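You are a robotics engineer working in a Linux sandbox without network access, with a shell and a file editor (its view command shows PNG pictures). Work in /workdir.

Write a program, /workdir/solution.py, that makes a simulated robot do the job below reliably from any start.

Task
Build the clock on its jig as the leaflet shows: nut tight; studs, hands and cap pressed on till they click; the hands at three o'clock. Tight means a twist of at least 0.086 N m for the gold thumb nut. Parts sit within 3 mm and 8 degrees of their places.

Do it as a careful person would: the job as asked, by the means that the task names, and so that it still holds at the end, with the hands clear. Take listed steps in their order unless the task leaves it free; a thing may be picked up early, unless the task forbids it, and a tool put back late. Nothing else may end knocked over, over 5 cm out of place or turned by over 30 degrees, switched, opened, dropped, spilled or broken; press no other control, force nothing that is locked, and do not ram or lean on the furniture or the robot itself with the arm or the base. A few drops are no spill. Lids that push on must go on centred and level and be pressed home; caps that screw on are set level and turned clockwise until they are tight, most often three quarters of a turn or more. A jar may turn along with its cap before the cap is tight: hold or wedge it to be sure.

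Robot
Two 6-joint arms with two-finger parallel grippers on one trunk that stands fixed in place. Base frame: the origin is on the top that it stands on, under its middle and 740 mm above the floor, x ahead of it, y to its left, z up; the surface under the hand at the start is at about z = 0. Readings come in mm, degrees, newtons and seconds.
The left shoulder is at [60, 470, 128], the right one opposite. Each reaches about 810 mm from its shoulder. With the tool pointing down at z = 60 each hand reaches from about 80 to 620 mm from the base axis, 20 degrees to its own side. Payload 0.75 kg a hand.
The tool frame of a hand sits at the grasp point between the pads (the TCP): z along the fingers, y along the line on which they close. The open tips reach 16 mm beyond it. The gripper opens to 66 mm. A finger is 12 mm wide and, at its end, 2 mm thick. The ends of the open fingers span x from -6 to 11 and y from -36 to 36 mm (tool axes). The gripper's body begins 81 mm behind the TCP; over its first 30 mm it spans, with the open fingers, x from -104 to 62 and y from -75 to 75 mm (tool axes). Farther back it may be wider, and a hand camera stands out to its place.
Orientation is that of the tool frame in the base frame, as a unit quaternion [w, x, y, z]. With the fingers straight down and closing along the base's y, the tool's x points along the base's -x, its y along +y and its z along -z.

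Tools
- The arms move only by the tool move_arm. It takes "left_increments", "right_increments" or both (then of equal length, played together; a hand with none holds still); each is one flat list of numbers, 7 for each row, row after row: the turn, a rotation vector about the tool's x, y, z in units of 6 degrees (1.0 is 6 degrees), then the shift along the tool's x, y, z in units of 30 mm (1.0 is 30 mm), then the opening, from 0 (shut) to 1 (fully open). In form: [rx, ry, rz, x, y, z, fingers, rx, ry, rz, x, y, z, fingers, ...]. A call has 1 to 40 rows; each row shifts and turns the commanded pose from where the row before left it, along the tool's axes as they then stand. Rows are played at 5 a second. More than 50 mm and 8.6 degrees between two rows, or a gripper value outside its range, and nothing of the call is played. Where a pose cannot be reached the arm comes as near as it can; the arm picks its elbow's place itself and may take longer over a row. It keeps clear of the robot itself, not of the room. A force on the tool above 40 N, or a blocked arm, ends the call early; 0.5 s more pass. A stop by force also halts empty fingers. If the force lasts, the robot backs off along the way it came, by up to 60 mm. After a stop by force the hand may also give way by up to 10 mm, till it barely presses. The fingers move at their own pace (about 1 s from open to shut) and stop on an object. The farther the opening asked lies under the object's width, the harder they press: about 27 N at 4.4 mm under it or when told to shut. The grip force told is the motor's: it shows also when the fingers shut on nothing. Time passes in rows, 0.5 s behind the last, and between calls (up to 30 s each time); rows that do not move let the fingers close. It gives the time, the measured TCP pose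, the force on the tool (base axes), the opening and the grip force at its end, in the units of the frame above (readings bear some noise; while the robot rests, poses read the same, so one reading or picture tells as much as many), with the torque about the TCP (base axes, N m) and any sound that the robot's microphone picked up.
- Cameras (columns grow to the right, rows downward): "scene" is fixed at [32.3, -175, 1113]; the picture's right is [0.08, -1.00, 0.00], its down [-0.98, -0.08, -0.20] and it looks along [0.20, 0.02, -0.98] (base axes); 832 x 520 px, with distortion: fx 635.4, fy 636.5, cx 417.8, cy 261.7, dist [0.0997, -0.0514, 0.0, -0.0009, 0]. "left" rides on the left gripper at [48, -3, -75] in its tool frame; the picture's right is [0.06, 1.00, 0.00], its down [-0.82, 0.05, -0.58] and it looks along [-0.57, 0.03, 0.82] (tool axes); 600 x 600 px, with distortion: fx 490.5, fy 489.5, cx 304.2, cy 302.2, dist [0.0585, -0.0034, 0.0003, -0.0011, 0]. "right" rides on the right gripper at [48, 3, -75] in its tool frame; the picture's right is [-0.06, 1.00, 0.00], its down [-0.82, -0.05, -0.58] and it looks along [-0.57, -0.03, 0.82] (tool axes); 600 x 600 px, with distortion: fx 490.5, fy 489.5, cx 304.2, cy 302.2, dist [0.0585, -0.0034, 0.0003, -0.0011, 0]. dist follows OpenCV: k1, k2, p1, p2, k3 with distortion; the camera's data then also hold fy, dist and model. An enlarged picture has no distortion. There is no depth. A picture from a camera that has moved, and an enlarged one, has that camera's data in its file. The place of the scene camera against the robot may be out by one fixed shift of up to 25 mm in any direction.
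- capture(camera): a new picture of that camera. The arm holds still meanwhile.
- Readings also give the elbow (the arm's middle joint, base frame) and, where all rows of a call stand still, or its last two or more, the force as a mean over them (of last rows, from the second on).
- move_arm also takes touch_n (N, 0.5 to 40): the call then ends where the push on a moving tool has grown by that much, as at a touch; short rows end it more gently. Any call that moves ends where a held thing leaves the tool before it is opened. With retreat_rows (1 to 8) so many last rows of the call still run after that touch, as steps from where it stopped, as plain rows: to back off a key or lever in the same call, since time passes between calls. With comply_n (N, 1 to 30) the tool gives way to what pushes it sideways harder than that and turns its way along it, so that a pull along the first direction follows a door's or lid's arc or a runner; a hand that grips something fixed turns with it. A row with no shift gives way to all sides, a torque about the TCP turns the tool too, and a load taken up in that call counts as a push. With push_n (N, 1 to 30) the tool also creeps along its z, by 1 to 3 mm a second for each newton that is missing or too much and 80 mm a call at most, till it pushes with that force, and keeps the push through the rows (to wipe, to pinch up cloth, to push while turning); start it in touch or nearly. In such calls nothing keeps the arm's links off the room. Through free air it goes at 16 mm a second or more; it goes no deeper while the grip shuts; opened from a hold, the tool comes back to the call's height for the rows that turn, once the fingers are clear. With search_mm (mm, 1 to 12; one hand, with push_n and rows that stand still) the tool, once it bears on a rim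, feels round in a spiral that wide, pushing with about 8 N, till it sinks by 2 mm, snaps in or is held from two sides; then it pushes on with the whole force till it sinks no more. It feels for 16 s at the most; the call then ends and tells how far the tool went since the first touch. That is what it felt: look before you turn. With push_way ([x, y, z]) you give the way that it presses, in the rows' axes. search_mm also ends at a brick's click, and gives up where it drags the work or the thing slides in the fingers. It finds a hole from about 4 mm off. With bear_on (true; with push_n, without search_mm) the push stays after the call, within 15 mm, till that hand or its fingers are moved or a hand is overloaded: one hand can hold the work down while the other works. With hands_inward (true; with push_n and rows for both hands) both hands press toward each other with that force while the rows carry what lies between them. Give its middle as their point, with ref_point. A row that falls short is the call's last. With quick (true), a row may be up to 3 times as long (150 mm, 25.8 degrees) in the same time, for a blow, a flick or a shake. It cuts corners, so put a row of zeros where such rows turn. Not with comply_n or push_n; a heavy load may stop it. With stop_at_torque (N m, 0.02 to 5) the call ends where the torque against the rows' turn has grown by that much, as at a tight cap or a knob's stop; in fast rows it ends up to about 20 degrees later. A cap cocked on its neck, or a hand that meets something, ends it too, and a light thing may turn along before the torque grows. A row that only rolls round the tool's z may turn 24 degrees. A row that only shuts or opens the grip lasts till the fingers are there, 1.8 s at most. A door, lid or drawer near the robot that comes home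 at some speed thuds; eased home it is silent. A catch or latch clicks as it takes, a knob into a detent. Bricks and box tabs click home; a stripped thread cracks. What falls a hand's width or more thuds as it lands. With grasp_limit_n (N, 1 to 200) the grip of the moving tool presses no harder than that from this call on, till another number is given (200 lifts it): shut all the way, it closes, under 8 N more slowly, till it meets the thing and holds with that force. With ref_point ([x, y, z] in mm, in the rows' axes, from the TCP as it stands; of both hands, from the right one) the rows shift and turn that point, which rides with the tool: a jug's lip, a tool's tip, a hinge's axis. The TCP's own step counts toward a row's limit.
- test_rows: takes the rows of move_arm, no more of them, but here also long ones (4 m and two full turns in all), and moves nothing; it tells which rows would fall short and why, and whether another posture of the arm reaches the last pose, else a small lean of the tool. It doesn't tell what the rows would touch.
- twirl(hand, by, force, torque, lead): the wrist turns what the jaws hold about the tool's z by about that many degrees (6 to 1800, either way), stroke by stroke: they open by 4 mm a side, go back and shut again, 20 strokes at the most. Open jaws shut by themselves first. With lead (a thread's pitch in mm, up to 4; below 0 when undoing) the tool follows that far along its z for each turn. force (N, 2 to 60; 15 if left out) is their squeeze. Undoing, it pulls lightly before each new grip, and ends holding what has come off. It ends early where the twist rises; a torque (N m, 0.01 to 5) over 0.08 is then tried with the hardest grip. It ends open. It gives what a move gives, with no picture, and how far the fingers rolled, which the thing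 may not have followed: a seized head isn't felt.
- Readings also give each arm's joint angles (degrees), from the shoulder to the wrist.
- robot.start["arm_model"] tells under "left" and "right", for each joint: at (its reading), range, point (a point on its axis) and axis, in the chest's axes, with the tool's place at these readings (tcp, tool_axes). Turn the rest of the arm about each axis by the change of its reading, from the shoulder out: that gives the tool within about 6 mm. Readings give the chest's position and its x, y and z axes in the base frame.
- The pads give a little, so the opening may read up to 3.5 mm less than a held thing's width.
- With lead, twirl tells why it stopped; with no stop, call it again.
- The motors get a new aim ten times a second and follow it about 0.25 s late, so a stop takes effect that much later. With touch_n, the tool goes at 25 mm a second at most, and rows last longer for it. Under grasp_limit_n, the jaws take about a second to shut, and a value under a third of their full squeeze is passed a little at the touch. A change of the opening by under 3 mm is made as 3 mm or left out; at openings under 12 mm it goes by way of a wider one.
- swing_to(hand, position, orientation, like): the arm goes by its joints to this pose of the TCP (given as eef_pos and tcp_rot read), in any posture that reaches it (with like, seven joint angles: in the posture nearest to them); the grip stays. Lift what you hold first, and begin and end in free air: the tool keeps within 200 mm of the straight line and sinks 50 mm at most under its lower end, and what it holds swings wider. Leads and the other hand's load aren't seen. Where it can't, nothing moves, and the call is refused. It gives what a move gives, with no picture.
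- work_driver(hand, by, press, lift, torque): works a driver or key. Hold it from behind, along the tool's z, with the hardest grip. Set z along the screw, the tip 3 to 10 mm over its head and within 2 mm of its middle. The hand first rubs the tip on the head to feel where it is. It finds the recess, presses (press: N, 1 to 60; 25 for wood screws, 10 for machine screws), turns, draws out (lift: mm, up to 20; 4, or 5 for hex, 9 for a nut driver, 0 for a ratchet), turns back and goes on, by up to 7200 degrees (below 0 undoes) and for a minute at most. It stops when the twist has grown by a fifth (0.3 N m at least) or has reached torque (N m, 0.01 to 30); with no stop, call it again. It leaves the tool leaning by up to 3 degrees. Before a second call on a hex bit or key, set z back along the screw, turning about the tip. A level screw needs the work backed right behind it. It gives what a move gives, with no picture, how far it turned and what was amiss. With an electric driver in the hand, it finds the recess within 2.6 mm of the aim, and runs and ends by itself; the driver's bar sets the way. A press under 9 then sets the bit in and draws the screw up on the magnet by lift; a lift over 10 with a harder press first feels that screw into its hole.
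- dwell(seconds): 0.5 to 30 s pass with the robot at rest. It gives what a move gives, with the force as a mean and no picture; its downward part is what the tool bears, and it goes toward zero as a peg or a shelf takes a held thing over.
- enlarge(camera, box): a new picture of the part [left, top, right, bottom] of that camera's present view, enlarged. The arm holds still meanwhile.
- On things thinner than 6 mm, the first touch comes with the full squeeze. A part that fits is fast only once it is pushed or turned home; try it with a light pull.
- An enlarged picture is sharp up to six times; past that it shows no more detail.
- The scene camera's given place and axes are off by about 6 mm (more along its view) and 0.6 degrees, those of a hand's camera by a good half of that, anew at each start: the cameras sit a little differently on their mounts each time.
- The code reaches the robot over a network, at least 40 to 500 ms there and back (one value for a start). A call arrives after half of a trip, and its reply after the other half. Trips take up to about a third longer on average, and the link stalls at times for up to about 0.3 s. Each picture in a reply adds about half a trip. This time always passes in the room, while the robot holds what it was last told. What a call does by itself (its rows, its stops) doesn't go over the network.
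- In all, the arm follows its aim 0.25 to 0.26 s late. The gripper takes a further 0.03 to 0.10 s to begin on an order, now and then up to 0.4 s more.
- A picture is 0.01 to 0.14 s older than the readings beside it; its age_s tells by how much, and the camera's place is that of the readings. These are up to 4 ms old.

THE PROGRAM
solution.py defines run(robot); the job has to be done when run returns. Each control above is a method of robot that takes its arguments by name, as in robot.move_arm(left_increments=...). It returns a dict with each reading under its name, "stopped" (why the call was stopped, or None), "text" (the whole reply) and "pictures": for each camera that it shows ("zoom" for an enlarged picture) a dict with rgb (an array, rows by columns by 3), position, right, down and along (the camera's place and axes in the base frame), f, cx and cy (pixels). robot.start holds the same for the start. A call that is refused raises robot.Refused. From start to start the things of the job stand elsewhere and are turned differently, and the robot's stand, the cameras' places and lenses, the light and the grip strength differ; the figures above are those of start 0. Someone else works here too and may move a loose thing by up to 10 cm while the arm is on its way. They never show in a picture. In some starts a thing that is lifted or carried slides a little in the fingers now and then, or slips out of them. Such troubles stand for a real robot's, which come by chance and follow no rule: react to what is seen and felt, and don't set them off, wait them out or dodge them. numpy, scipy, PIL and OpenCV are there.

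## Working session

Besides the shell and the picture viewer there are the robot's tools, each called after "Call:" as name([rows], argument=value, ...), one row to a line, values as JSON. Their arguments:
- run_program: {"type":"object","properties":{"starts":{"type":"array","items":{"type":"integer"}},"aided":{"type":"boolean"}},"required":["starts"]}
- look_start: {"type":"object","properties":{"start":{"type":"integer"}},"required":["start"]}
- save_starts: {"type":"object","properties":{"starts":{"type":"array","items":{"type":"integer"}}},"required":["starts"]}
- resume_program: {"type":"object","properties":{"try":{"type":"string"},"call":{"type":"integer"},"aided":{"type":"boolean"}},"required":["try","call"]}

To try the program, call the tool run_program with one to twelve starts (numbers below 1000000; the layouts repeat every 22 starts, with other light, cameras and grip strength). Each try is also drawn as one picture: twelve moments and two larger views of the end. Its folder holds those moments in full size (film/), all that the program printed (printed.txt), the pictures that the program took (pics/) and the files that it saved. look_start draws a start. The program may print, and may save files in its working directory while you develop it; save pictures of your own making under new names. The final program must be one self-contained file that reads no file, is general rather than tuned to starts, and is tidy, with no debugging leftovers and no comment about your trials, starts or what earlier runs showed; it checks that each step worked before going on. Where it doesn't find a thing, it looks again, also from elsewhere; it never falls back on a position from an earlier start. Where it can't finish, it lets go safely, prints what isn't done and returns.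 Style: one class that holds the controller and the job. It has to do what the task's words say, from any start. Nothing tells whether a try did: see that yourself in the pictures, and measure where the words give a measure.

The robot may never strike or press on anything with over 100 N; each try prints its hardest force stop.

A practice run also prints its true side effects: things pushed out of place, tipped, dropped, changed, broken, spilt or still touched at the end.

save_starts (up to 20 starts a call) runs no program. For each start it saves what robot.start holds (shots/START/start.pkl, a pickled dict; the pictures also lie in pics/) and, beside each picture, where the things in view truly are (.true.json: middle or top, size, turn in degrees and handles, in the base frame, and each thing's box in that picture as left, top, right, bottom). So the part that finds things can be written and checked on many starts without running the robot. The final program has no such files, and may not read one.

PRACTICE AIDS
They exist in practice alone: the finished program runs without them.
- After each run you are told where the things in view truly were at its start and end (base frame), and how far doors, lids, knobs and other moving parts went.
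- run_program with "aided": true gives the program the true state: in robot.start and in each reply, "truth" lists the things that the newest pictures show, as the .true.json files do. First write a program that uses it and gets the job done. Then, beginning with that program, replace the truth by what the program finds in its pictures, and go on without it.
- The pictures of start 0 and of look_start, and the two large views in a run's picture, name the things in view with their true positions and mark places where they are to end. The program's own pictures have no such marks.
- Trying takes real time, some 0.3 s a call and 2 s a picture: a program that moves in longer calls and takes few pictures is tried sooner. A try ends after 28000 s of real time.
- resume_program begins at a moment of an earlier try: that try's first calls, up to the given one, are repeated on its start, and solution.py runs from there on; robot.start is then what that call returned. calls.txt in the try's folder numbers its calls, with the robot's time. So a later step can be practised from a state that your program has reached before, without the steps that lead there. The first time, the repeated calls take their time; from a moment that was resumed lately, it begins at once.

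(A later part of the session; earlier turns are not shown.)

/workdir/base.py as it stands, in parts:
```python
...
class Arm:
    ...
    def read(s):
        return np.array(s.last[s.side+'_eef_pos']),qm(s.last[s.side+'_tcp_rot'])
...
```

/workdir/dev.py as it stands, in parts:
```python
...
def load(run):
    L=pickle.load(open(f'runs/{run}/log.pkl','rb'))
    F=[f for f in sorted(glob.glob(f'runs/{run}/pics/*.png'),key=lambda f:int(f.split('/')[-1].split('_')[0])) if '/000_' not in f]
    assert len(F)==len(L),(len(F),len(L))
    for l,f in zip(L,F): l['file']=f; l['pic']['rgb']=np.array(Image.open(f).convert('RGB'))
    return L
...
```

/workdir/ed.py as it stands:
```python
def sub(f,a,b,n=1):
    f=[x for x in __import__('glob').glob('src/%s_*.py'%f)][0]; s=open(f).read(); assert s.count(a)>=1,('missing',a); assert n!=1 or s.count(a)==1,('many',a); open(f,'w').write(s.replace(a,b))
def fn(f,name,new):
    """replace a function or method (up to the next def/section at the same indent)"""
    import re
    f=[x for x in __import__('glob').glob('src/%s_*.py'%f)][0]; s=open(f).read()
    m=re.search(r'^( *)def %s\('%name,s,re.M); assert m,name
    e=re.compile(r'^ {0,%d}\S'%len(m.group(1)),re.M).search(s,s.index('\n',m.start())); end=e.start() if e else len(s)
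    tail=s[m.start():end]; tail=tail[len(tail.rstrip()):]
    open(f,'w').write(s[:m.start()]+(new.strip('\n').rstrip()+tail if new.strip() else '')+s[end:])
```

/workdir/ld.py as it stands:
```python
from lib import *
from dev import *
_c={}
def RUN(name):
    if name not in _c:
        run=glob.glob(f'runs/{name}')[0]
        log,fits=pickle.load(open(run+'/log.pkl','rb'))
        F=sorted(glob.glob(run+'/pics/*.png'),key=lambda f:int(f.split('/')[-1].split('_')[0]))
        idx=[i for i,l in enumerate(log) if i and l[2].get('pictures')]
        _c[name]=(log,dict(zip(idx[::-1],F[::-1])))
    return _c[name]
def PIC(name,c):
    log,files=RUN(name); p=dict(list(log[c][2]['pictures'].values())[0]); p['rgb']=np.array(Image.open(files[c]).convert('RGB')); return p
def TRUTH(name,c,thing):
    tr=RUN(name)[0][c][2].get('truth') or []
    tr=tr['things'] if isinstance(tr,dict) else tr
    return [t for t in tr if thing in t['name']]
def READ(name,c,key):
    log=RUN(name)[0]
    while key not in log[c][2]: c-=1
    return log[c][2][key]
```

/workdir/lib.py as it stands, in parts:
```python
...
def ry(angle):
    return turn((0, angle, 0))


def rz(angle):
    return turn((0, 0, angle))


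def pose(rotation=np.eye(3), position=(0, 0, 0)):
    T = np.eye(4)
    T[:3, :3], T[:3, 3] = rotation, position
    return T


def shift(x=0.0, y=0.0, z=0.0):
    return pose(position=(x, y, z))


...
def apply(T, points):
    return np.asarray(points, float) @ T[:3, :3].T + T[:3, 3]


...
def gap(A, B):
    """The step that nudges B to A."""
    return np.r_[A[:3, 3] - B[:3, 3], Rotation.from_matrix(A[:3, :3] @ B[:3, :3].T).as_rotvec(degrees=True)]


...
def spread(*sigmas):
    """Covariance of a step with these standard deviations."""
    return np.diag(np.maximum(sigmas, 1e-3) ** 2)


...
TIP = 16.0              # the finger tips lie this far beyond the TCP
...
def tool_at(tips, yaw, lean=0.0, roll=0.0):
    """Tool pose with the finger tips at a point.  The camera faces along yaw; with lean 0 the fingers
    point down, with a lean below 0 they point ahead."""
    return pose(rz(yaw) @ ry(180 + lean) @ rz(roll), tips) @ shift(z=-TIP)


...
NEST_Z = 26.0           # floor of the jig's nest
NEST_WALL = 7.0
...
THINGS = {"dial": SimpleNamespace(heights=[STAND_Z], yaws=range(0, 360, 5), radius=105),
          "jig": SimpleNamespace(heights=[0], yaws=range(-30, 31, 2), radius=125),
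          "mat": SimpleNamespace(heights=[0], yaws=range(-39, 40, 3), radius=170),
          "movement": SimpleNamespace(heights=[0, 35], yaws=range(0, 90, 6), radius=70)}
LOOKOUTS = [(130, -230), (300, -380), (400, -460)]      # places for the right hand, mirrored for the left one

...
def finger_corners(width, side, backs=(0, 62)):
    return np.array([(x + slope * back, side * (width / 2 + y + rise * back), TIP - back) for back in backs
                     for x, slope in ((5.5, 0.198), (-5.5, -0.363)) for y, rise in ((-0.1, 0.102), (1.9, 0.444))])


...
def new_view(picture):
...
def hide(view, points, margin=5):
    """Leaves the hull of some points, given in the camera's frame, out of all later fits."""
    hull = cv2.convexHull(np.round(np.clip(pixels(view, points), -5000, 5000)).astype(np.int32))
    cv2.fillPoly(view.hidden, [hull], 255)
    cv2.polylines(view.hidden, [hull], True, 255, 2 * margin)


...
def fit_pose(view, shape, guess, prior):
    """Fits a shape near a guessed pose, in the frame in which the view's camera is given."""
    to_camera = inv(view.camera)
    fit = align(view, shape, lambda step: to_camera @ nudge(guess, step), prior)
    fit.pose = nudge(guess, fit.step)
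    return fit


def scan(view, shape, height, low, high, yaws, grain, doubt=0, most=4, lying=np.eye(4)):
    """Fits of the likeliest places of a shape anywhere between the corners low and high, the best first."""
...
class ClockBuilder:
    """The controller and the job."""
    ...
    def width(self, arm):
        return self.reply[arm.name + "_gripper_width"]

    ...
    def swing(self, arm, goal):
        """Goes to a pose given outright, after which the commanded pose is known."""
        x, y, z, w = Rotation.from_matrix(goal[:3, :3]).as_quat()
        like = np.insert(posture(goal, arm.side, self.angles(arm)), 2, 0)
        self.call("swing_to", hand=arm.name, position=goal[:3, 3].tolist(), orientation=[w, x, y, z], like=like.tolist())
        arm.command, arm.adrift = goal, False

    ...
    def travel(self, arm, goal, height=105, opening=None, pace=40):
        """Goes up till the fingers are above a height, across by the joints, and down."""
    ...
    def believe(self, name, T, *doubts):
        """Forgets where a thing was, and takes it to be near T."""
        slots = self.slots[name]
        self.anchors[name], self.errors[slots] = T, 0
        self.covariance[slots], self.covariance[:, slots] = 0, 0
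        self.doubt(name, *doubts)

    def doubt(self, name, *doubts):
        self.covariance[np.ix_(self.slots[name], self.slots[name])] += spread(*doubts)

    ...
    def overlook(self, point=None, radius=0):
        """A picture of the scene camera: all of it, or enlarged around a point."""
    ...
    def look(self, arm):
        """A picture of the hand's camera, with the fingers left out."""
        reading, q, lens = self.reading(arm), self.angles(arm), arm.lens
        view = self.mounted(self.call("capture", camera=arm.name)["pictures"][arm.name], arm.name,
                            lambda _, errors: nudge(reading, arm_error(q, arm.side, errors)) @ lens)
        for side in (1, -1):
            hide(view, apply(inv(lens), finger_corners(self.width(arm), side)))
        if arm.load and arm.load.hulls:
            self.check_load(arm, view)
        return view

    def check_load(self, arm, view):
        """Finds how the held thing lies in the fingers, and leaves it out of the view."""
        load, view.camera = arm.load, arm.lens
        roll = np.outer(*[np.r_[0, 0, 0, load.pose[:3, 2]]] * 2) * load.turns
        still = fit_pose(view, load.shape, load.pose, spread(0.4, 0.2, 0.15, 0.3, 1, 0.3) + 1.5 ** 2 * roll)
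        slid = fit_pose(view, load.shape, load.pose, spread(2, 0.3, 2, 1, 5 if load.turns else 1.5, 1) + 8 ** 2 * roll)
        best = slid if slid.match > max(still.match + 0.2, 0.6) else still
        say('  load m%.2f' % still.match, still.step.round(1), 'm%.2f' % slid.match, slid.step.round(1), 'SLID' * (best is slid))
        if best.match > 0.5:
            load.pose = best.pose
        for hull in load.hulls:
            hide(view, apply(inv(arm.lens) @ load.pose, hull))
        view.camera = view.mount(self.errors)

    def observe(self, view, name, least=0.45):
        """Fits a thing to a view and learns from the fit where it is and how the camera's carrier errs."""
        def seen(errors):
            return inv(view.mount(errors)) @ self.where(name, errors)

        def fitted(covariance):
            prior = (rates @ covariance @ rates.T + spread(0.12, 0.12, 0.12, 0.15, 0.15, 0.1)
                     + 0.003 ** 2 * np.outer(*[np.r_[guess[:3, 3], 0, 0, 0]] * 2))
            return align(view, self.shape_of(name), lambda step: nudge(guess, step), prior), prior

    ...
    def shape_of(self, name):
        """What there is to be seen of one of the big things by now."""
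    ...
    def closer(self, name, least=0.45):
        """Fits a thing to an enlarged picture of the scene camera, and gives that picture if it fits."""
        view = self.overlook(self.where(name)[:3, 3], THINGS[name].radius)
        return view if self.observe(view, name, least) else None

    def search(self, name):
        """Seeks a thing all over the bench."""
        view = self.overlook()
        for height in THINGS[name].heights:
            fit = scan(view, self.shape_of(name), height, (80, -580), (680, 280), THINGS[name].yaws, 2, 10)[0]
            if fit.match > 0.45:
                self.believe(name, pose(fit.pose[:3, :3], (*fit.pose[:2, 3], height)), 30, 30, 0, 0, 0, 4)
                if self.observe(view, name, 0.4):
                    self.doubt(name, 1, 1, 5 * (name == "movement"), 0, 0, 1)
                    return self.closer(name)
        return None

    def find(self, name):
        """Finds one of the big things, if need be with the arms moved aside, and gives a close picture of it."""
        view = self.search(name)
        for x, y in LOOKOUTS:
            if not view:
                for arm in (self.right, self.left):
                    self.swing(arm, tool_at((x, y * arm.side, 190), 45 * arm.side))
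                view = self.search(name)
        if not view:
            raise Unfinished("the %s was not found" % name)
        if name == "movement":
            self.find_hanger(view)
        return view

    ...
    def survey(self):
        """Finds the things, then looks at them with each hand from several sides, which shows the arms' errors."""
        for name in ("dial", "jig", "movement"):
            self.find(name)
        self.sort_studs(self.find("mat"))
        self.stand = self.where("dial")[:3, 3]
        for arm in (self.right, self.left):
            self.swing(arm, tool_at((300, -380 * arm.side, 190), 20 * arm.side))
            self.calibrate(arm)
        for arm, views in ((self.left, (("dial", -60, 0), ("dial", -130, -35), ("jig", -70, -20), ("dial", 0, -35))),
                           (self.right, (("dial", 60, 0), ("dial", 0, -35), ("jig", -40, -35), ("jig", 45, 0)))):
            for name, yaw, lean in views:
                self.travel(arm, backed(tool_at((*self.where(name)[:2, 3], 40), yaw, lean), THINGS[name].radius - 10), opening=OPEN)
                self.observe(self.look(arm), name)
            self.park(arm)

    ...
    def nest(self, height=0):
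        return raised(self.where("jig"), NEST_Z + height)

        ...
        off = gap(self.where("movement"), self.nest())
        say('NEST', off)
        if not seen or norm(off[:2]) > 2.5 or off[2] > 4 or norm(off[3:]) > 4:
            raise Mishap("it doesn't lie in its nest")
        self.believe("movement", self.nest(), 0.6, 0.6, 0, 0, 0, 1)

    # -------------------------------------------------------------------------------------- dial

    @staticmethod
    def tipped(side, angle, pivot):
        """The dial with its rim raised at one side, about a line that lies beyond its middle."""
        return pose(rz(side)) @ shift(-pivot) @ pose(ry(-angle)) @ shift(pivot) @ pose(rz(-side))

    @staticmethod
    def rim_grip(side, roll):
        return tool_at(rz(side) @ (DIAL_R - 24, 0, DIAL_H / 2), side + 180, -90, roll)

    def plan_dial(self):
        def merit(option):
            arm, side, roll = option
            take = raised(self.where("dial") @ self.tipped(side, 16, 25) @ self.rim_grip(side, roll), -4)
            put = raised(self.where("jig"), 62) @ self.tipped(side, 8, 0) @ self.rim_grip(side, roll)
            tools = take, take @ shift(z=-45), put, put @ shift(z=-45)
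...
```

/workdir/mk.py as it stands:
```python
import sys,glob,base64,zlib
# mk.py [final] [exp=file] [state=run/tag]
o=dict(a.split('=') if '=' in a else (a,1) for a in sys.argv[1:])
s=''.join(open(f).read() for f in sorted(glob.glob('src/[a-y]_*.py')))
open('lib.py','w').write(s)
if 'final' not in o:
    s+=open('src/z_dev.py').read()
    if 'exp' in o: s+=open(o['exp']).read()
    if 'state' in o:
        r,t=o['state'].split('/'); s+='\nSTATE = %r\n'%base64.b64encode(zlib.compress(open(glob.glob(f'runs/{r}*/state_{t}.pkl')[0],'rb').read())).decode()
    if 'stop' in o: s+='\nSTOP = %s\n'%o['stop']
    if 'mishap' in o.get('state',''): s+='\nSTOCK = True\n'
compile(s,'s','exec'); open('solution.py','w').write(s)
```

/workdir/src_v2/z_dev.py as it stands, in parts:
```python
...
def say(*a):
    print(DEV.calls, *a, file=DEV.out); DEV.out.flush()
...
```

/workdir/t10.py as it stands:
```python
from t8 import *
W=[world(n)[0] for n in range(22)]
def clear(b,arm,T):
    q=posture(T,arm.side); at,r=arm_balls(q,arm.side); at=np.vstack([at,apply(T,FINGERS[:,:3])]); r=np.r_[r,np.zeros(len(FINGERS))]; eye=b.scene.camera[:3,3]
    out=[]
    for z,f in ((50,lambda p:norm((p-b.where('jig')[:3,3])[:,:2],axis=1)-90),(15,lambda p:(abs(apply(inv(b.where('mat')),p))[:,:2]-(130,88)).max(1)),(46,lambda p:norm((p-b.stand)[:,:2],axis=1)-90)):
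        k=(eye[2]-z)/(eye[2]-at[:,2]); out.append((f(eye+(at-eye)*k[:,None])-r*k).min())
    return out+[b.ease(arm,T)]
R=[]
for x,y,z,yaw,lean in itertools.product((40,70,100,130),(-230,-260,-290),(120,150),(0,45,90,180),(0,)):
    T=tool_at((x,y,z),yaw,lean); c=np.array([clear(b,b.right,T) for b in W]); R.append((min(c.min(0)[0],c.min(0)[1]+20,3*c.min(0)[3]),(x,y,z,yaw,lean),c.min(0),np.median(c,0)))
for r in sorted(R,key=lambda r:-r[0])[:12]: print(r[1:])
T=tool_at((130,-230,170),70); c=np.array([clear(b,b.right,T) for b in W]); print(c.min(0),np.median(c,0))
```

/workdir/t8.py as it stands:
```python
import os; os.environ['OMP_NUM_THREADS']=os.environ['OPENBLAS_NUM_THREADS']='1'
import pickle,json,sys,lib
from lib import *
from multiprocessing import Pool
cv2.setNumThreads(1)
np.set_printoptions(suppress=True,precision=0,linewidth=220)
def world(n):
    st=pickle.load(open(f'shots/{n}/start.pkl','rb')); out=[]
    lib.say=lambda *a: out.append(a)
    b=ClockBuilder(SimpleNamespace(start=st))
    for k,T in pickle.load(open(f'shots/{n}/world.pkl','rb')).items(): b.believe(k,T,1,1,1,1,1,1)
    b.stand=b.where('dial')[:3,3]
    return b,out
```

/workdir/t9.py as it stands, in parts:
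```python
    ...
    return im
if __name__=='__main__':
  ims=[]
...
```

View /workdir/v/a.png

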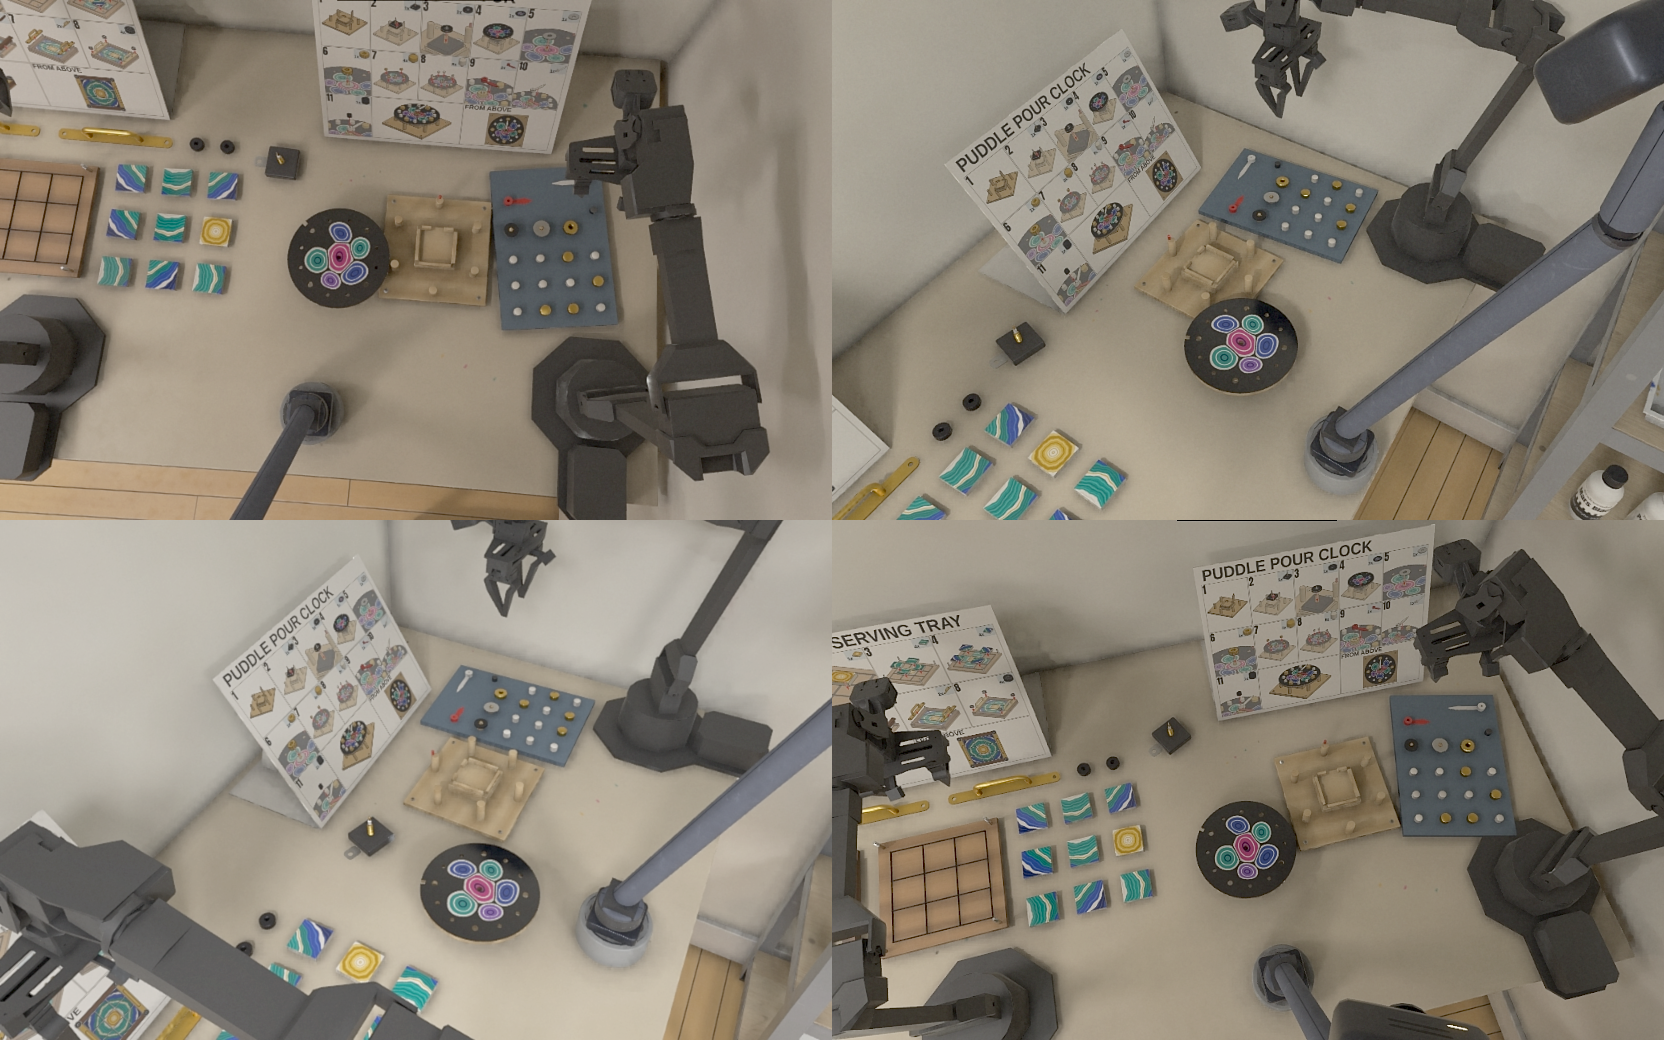

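```bash
cd /workdir && python3 - <<'E'
s=open('t10.py').read()
s=s.replace("itertools.product((40,70,100,130),(-230,-260,-290),(120,150),(0,45,90,180),(0,))","[*itertools.product((20,40,60,80),(-170,-185,-200),(115,),(45,70,90),(0,)),*itertools.product((300,380,440),(-400,-440,-470),(260,330,400),(0,30),(0,-40))]").replace('[:12]','[:8]+sorted([r for r in R if r[1][0]>200],key=lambda r:-r[0])[:6]')
open('t10.py','w').write(s)
E
python3 t10.py
```

```text
((440, -470, 260, 30, 0), array([251.,  17., 373.,  19.]), array([325.,  86., 551.,  25.]))
((380, -470, 330, 30, 0), array([263.,  13., 384.,  19.]), array([354.,  94., 577.,  25.]))
((20, -185, 115, 70, 0), array([68., 12.,  6., 18.]), array([105.,  58., 100.,  25.]))
((20, -185, 115, 90, 0), array([81., 12., 11., 18.]), array([115.,  59., 121.,  25.]))
((380, -470, 330, 0, 0), array([243.,  13., 384.,  10.]), array([358., 101., 581.,  24.]))
((440, -470, 260, 0, 0), array([241.,  17., 373.,  10.]), array([330., 101., 557.,  25.]))
((440, -470, 330, 0, -40), array([219.,  22., 384.,  10.]), array([319.,  80., 542.,  25.]))
((380, -470, 400, 0, -40), array([217.,   5., 394.,  10.]), array([352., 122., 575.,  25.]))
((440, -470, 260, 30, 0), array([251.,  17., 373.,  19.]), array([325.,  86., 551.,  25.]))
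((380, -470, 330, 30, 0), array([263.,  13., 384.,  19.]), array([354.,  94., 577.,  25.]))
((380, -470, 330, 0, 0), array([243.,  13., 384.,  10.]), array([358., 101., 581.,  24.]))
((440, -470, 260, 0, 0), array([241.,  17., 373.,  10.]), array([330., 101., 557.,  25.]))
((440, -470, 330, 0, -40), array([219.,  22., 384.,  10.]), array([319.,  80., 542.,  25.]))
((380, -470, 400, 0, -40), array([217.,   5., 394.,  10.]), array([352., 122., 575.,  25.]))
[ -50. -110.  -65.  -33.] [-21. -52.  79. -15.]
```

```bash
cd /workdir && cat > e.py <<'E'
from ed import *
sub('b','LOOKOUTS = [(130, -230), (300, -380), (400, -460)]      # places for the right hand, mirrored for the left one',
 "# Places for the left hand that are out of the scene camera's way; those for the right hand are mirrored.\nASIDES = [(420, 470, 280), (300, 380, 190), (70, 185, 150)]")
sub('b','heights=[0, 35], yaws=range(0, 90, 6)','heights=[0, NEST_Z + NEST_WALL], yaws=range(0, 90, 6)')
fn('e','search','''    def search(self, name):
        """Seeks a thing all over the bench."""
        view, thing, fits = self.overlook(), THINGS[name], []
        for height in thing.heights:
            self.believe(name, shift(z=height), *np.zeros(6))
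            fits += [(fit, height) for fit in scan(view, self.shape_of(name), height, (80, -580), (680, 280), thing.yaws, 2, 10)
                     if fit.match > 0.4 and (name != "movement" or (height > 0) == (norm((fit.pose - self.nest())[:2, 3]) < 50))]
        for fit, height in sorted(fits, key=lambda entry: -entry[0].match * entry[0].score):
            known = self.errors.copy(), self.covariance.copy()
            self.believe(name, pose(fit.pose[:3, :3], (*fit.pose[:2, 3], height)), 30, 30, 0, 0, 0, 4)
            if self.observe(view, name, 0.4):
                self.doubt(name, *((1, 1, 3, height / 10, height / 10, 1) if name == "movement" else (1, 1, 0, 0, 0, 1)))
                close = self.closer(name)
                if close:
                    return close
            self.errors, self.covariance = known
        return None
''')
sub('e','''        for x, y in LOOKOUTS:
            if not view:
                for arm in (self.right, self.left):
                    self.swing(arm, tool_at((x, y * arm.side, 190), 45 * arm.side))
''','''        for place in ASIDES:
            if not view:
                for arm in (self.right, self.left):
                    self.swing(arm, self.aside(arm, place))
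''')
sub('e','self.swing(arm, tool_at((300, -380 * arm.side, 190), 20 * arm.side))','self.swing(arm, self.aside(arm, ASIDES[1]))')
fn('e','park','''    @staticmethod
    def aside(arm, place):
        return tool_at(np.multiply(place, (1, -arm.side, 1)), 20 * arm.side)

    def park(self, arm):
        self.travel(arm, self.aside(arm, ASIDES[0]))
''')
# load
fn('d','check_load','''    def check_load(self, arm, view):
        """Finds how the held thing lies in the fingers, and leaves it out of the view."""
        def fitted(roll, shifts, tilts, rolls):
            prior = spread(shifts, 0.25, shifts / 2, 0.3, 0, 0.3) + np.outer(tilt, tilt) * tilts ** 2 + np.outer(spin, spin) * rolls ** 2
            return fit_pose(view, load.shape, load.pose @ pose(rz(roll)), prior)

        load, view.camera = arm.load, arm.lens
        tilt = np.r_[np.radians(np.cross((0, 1, 0), load.pose[:3, 3] - (0, 0, TIP - 3))), 0, 1, 0]
        spin = np.r_[0, 0, 0, load.pose[:3, 2]] * load.turns
        best = still = fitted(0, 0.35, 1, 1.5)
        for roll in (0, 16, -16, 32, -32, 48, -48) if load.turns else (0,):
            slid = fitted(roll, 2.5, 6 if load.turns else 1.5, 5)
            if slid.match > max(still.match + 0.15, best.match, 0.55):
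                best = slid
            if best.match > 0.66:
                break
        say('  load m%.2f' % still.match, still.step.round(1), 'm%.2f' % best.match, gap(best.pose, load.pose).round(1), roll, 'SLID' * (best is not still))
        if best.match > 0.5:
            load.pose = best.pose
        for hull in load.hulls:
            hide(view, apply(inv(arm.lens) @ load.pose, hull))
        view.camera = view.mount(self.errors)
''')
E
python3 e.py; python3 mk.py; cat > t12.py <<'E'
import os; os.environ['OMP_NUM_THREADS']=os.environ['OPENBLAS_NUM_THREADS']='1'
from t9 import *
import lib,time
from multiprocessing import Pool
cv2.setNumThreads(1)
def view_of(r,c,cam,lens):
    v=new_view(PIC(r,c))
    for s in(1,-1): hide(v,apply(inv(lens),finger_corners(READ(r,c,cam+'_gripper_width'),s)))
    v.mount=lambda e:None; return v
C=[c for c in pickle.load(open('mv.pkl','rb')) if c[3]=='load']
def job(i):
    r,c,cam,k,T=C[i]; lens=RUN(r)[0][c][2]['load'][2]; P=lens@T; rng=np.random.default_rng(i); out=[]; lib.say=lambda *a: out.append(a)
    roll,tilt,dx,dz=rng.uniform(-1,1,4)*(45,15,2,3)*(i%4>0)
    G=shift(dx,0,TIP-3+dz)@pose(ry(tilt))@shift(z=3-TIP)@P@pose(rz(roll))
    arm=SimpleNamespace(lens=lens,load=SimpleNamespace(pose=G,shape=held_movement_shape,turns=True,hulls=[])); t=time.time()
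    ClockBuilder.check_load(SimpleNamespace(errors=0),arm,view_of(r,c,cam,lens))
    return '%s %d %s %s %s | %s %.1fs'%(r[9:],c,np.round((roll,tilt,dx,dz)),out[0][0],out[0][2],gap(inv(P)@arm.load.pose,np.eye(4)).round(1),time.time()-t)
if __name__=='__main__':
    for s in Pool(2).map(job,range(len(C))): print(re.sub(r'\.? +',' ',s))
E
time python3 t12.py
```

```text
12 50 [ 0 -0 -0 -0.] load m0.87 m0.87 | [ 0.2 -0.3 -0.2 0.2 0.1 0 ] 3.3s
12 52 [ 1 14 -1 3.] load m0.45 m0.76 | [ 0.3 -0.3 -0.2 0.1 0.2 0 ] 3.7s
12 54 [-21 -6 1 -2.] load m0.44 m0.70 | [ 0.2 -0.2 -0.4 0.9 0.8 -0.6] 7.1s
14 50 [-37 -8 1 0.] load m0.21 m0.95 | [ 0 -0.2 -0 -0.2 0 0.1] 11.0s
14 52 [ 0 0 0 -0.] load m0.97 m0.97 | [ 0.1 -0.2 -0 -0.2 -0.1 0.2] 3.4s
14 54 [27 9 0 -1.] load m0.20 m0.96 | [ 0 -0.3 -0 -0.2 0 0.1] 11.5s
15 50 [ 3 -5 -1 -1.] load m0.58 m0.77 | [ 0 -0.4 -0.3 0.3 0.1 0 ] 5.0s
15 52 [11 12 1 -2.] load m0.41 m0.74 | [ 0.1 -0.5 -0 -0.3 0 0.3] 2.3s
15 54 [-0 0 -0 0.] load m0.78 m0.78 | [ 0.1 -0.2 0 0.1 -0 -0 ] 4.1s
15 81 [33 -6 0 2.] load m0.11 m0.81 | [-0.1 0 -0.5 -0 -0.3 0 ] 8.3s
15 83 [41 -9 1 -2.] load m0.37 m0.82 | [ 1.9 -0.1 -0.5 -0.2 -2.4 0.2] 3.2s
15 85 [-33 -0 0 -3.] load m0.40 m0.87 | [-0.1 -0 -0.2 -0 -0.1 0 ] 2.8s
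15 114 [-0 0 -0 -0.] load m0.84 m0.84 | [-0.7 0 -0.1 -0 0.6 -0.1] 3.1s
15 116 [33 11 1 -1.] load m0.32 m0.85 | [-0.2 -0 -0.5 -0 -0.3 0 ] 12.6s
15 118 [30 -4 1 2.] load m0.11 m0.74 | [-0.7 -0 -0.3 -0.1 0.5 0 ] 4.3s
16 60 [17 9 -1 -3.] load m0.18 m0.69 | [-0 2.6 -0 2.6 -0.1 -0.2] 4.1s
16 62 [ 0 -0 -0 -0.] load m0.82 m0.82 | [ 0.1 0.2 -0.2 -0.2 -0.2 -0 ] 3.6s
16 64 [ 31 -10 0 -1.] load m0.11 m0.73 | [ 0.1 0.3 -0.5 -0.3 -0.2 -0.1] 12.5s
16 92 [-9 7 -1 -3.] load m0.36 m0.80 | [-0.4 -0 -0.3 -0.1 0.1 0 ] 2.8s
16 94 [-7 13 -1 -3.] load m0.18 m0.86 | [-0.4 -0 -0.3 -0.1 -0 -0 ] 3.6s
16 96 [-0 -0 -0 0.] load m0.82 m0.82 | [-0.3 -0 -0.1 -0 0.1 0 ] 1.2s
17 50 [25 3 1 -2.] load m0.37 m0.87 | [ 0.4 -0.3 -0.6 0.5 0.2 -0.1] 10.6s
17 52 [-12 -9 -2 1.] load m0.51 m0.84 | [ 0.1 -0.2 -0.4 0.5 0.5 0.1] 4.0s
17 54 [17 4 -1 -2.] load m0.21 m0.67 | [ 3 -4 1.7 -6 -4.7 -1 ] 11.2s
18 50 [-0 -0 0 0.] load m0.81 m0.81 | [ 0.3 -0.1 -0.1 0.1 -0.1 -0.1] 3.9s
18 52 [-31 -15 -1 -1.] load m0.41 m0.87 | [ 0.1 -0.3 -0.2 0 0.5 -0 ] 6.2s
18 54 [-1 -8 -2 1.] load m0.45 m0.76 | [ 0.1 -0.4 -0.7 0.8 1.8 0 ] 3.6s
18 81 [18 -6 -2 -1.] load m0.36 m0.74 | [ 2 -0.1 -0.6 -0.2 -2.7 0.3] 1.0s
18 83 [ 0 0 0 -0.] load m0.82 m0.82 | [-0.1 -0 -0.1 -0 0 0.1] 0.9s
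18 85 [-40 0 0 -1.] load m0.39 m0.83 | [-0.1 -0 -0.4 -0 -0.3 -0 ] 3.4s
18 113 [-24 -2 -2 1.] load m0.39 m0.85 | [-1.7 0 -0.1 -0 1.5 0 ] 6.0s
18 115 [ 36 -13 1 -0.] load m0.05 m0.91 | [-1.3 -0 -0.7 -0.1 0.8 0.2] 2.6s
18 117 [-0 0 -0 -0.] load m0.86 m0.86 | [-1.4 -0 -0.2 -0.1 1.1 0.2] 3.0s
21 50 [-5 2 2 -1.] load m0.50 m0.86 | [-0 -0.1 -0 -0.1 -0 0.1] 3.9s
21 52 [-45 11 -1 1.] load m0.34 m0.87 | [ 0.1 -0.3 -0.2 0.2 -0.1 0.1] 13.6s
21 54 [-15 -1 2 3.] load m0.22 m0.98 | [ 0 -0.3 -0.2 -0 0 0.1] 3.3s
25 60 [-0 -0 0 -0.] load m0.90 m0.90 | [ 0.3 -0 -0.1 -0 -0.1 0 ] 3.4s
25 62 [18 5 -2 1.] load m0.45 m0.89 | [ 0.3 -0 -0.4 0 0.5 0 ] 3.4s
25 64 [-1 -8 1 1.] load m0.45 m0.88 | [ 0.3 -0 -0.4 0 0.3 -0 ] 3.4s
28 50 [ 0 1 -1 -1.] load m0.63 m0.94 | [ 0 -0.4 -0.3 0.2 -0.1 0.1] 3.9s
28 52 [ 0 0 0 -0.] load m0.96 m0.96 | [ 0.1 -0.3 -0.1 -0.1 -0.1 0.2] 4.1s
28 54 [41 8 -1 2.] load m0.36 m0.90 | [ 0.1 -0.4 -0.3 0.3 -0.6 89.8] 15.0s
41 50 [25 -2 1 1.] load m0.13 m0.72 | [ 0 -0.4 -0.2 0 -0.3 0.4] 4.4s
42 60 [ 14 -14 -2 2.] load m0.12 m0.76 | [-0 -0.4 -0.3 0.3 -0.1 0 ] 7.4s
42 62 [-0 -0 -0 0.] load m0.81 m0.81 | [-0 -0.3 0 -0.2 -0 0.2] 2.3s
42 64 [7 1 1 2.] load m0.53 m0.75 | [ 0 -0.5 -0 -0.8 -0.1 0.4] 2.5s
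5 50 [ 37 -13 -1 1.] load m0.39 m0.88 | [ 0.3 -0.1 -0.2 0.6 0.6 -0.1] 16.5s
5 52 [22 8 -0 -2.] load m0.24 m0.82 | [-0.4 -0.1 -0.5 0.9 2.8 -0.5] 3.9s
5 54 [-0 0 0 0.] load m0.76 m0.76 | [ 0.1 -0.2 -0.1 0.3 0.3 0.4] 3.4s
real	2m23.620s
user	4m13.659s
sys	0m0.714s
```

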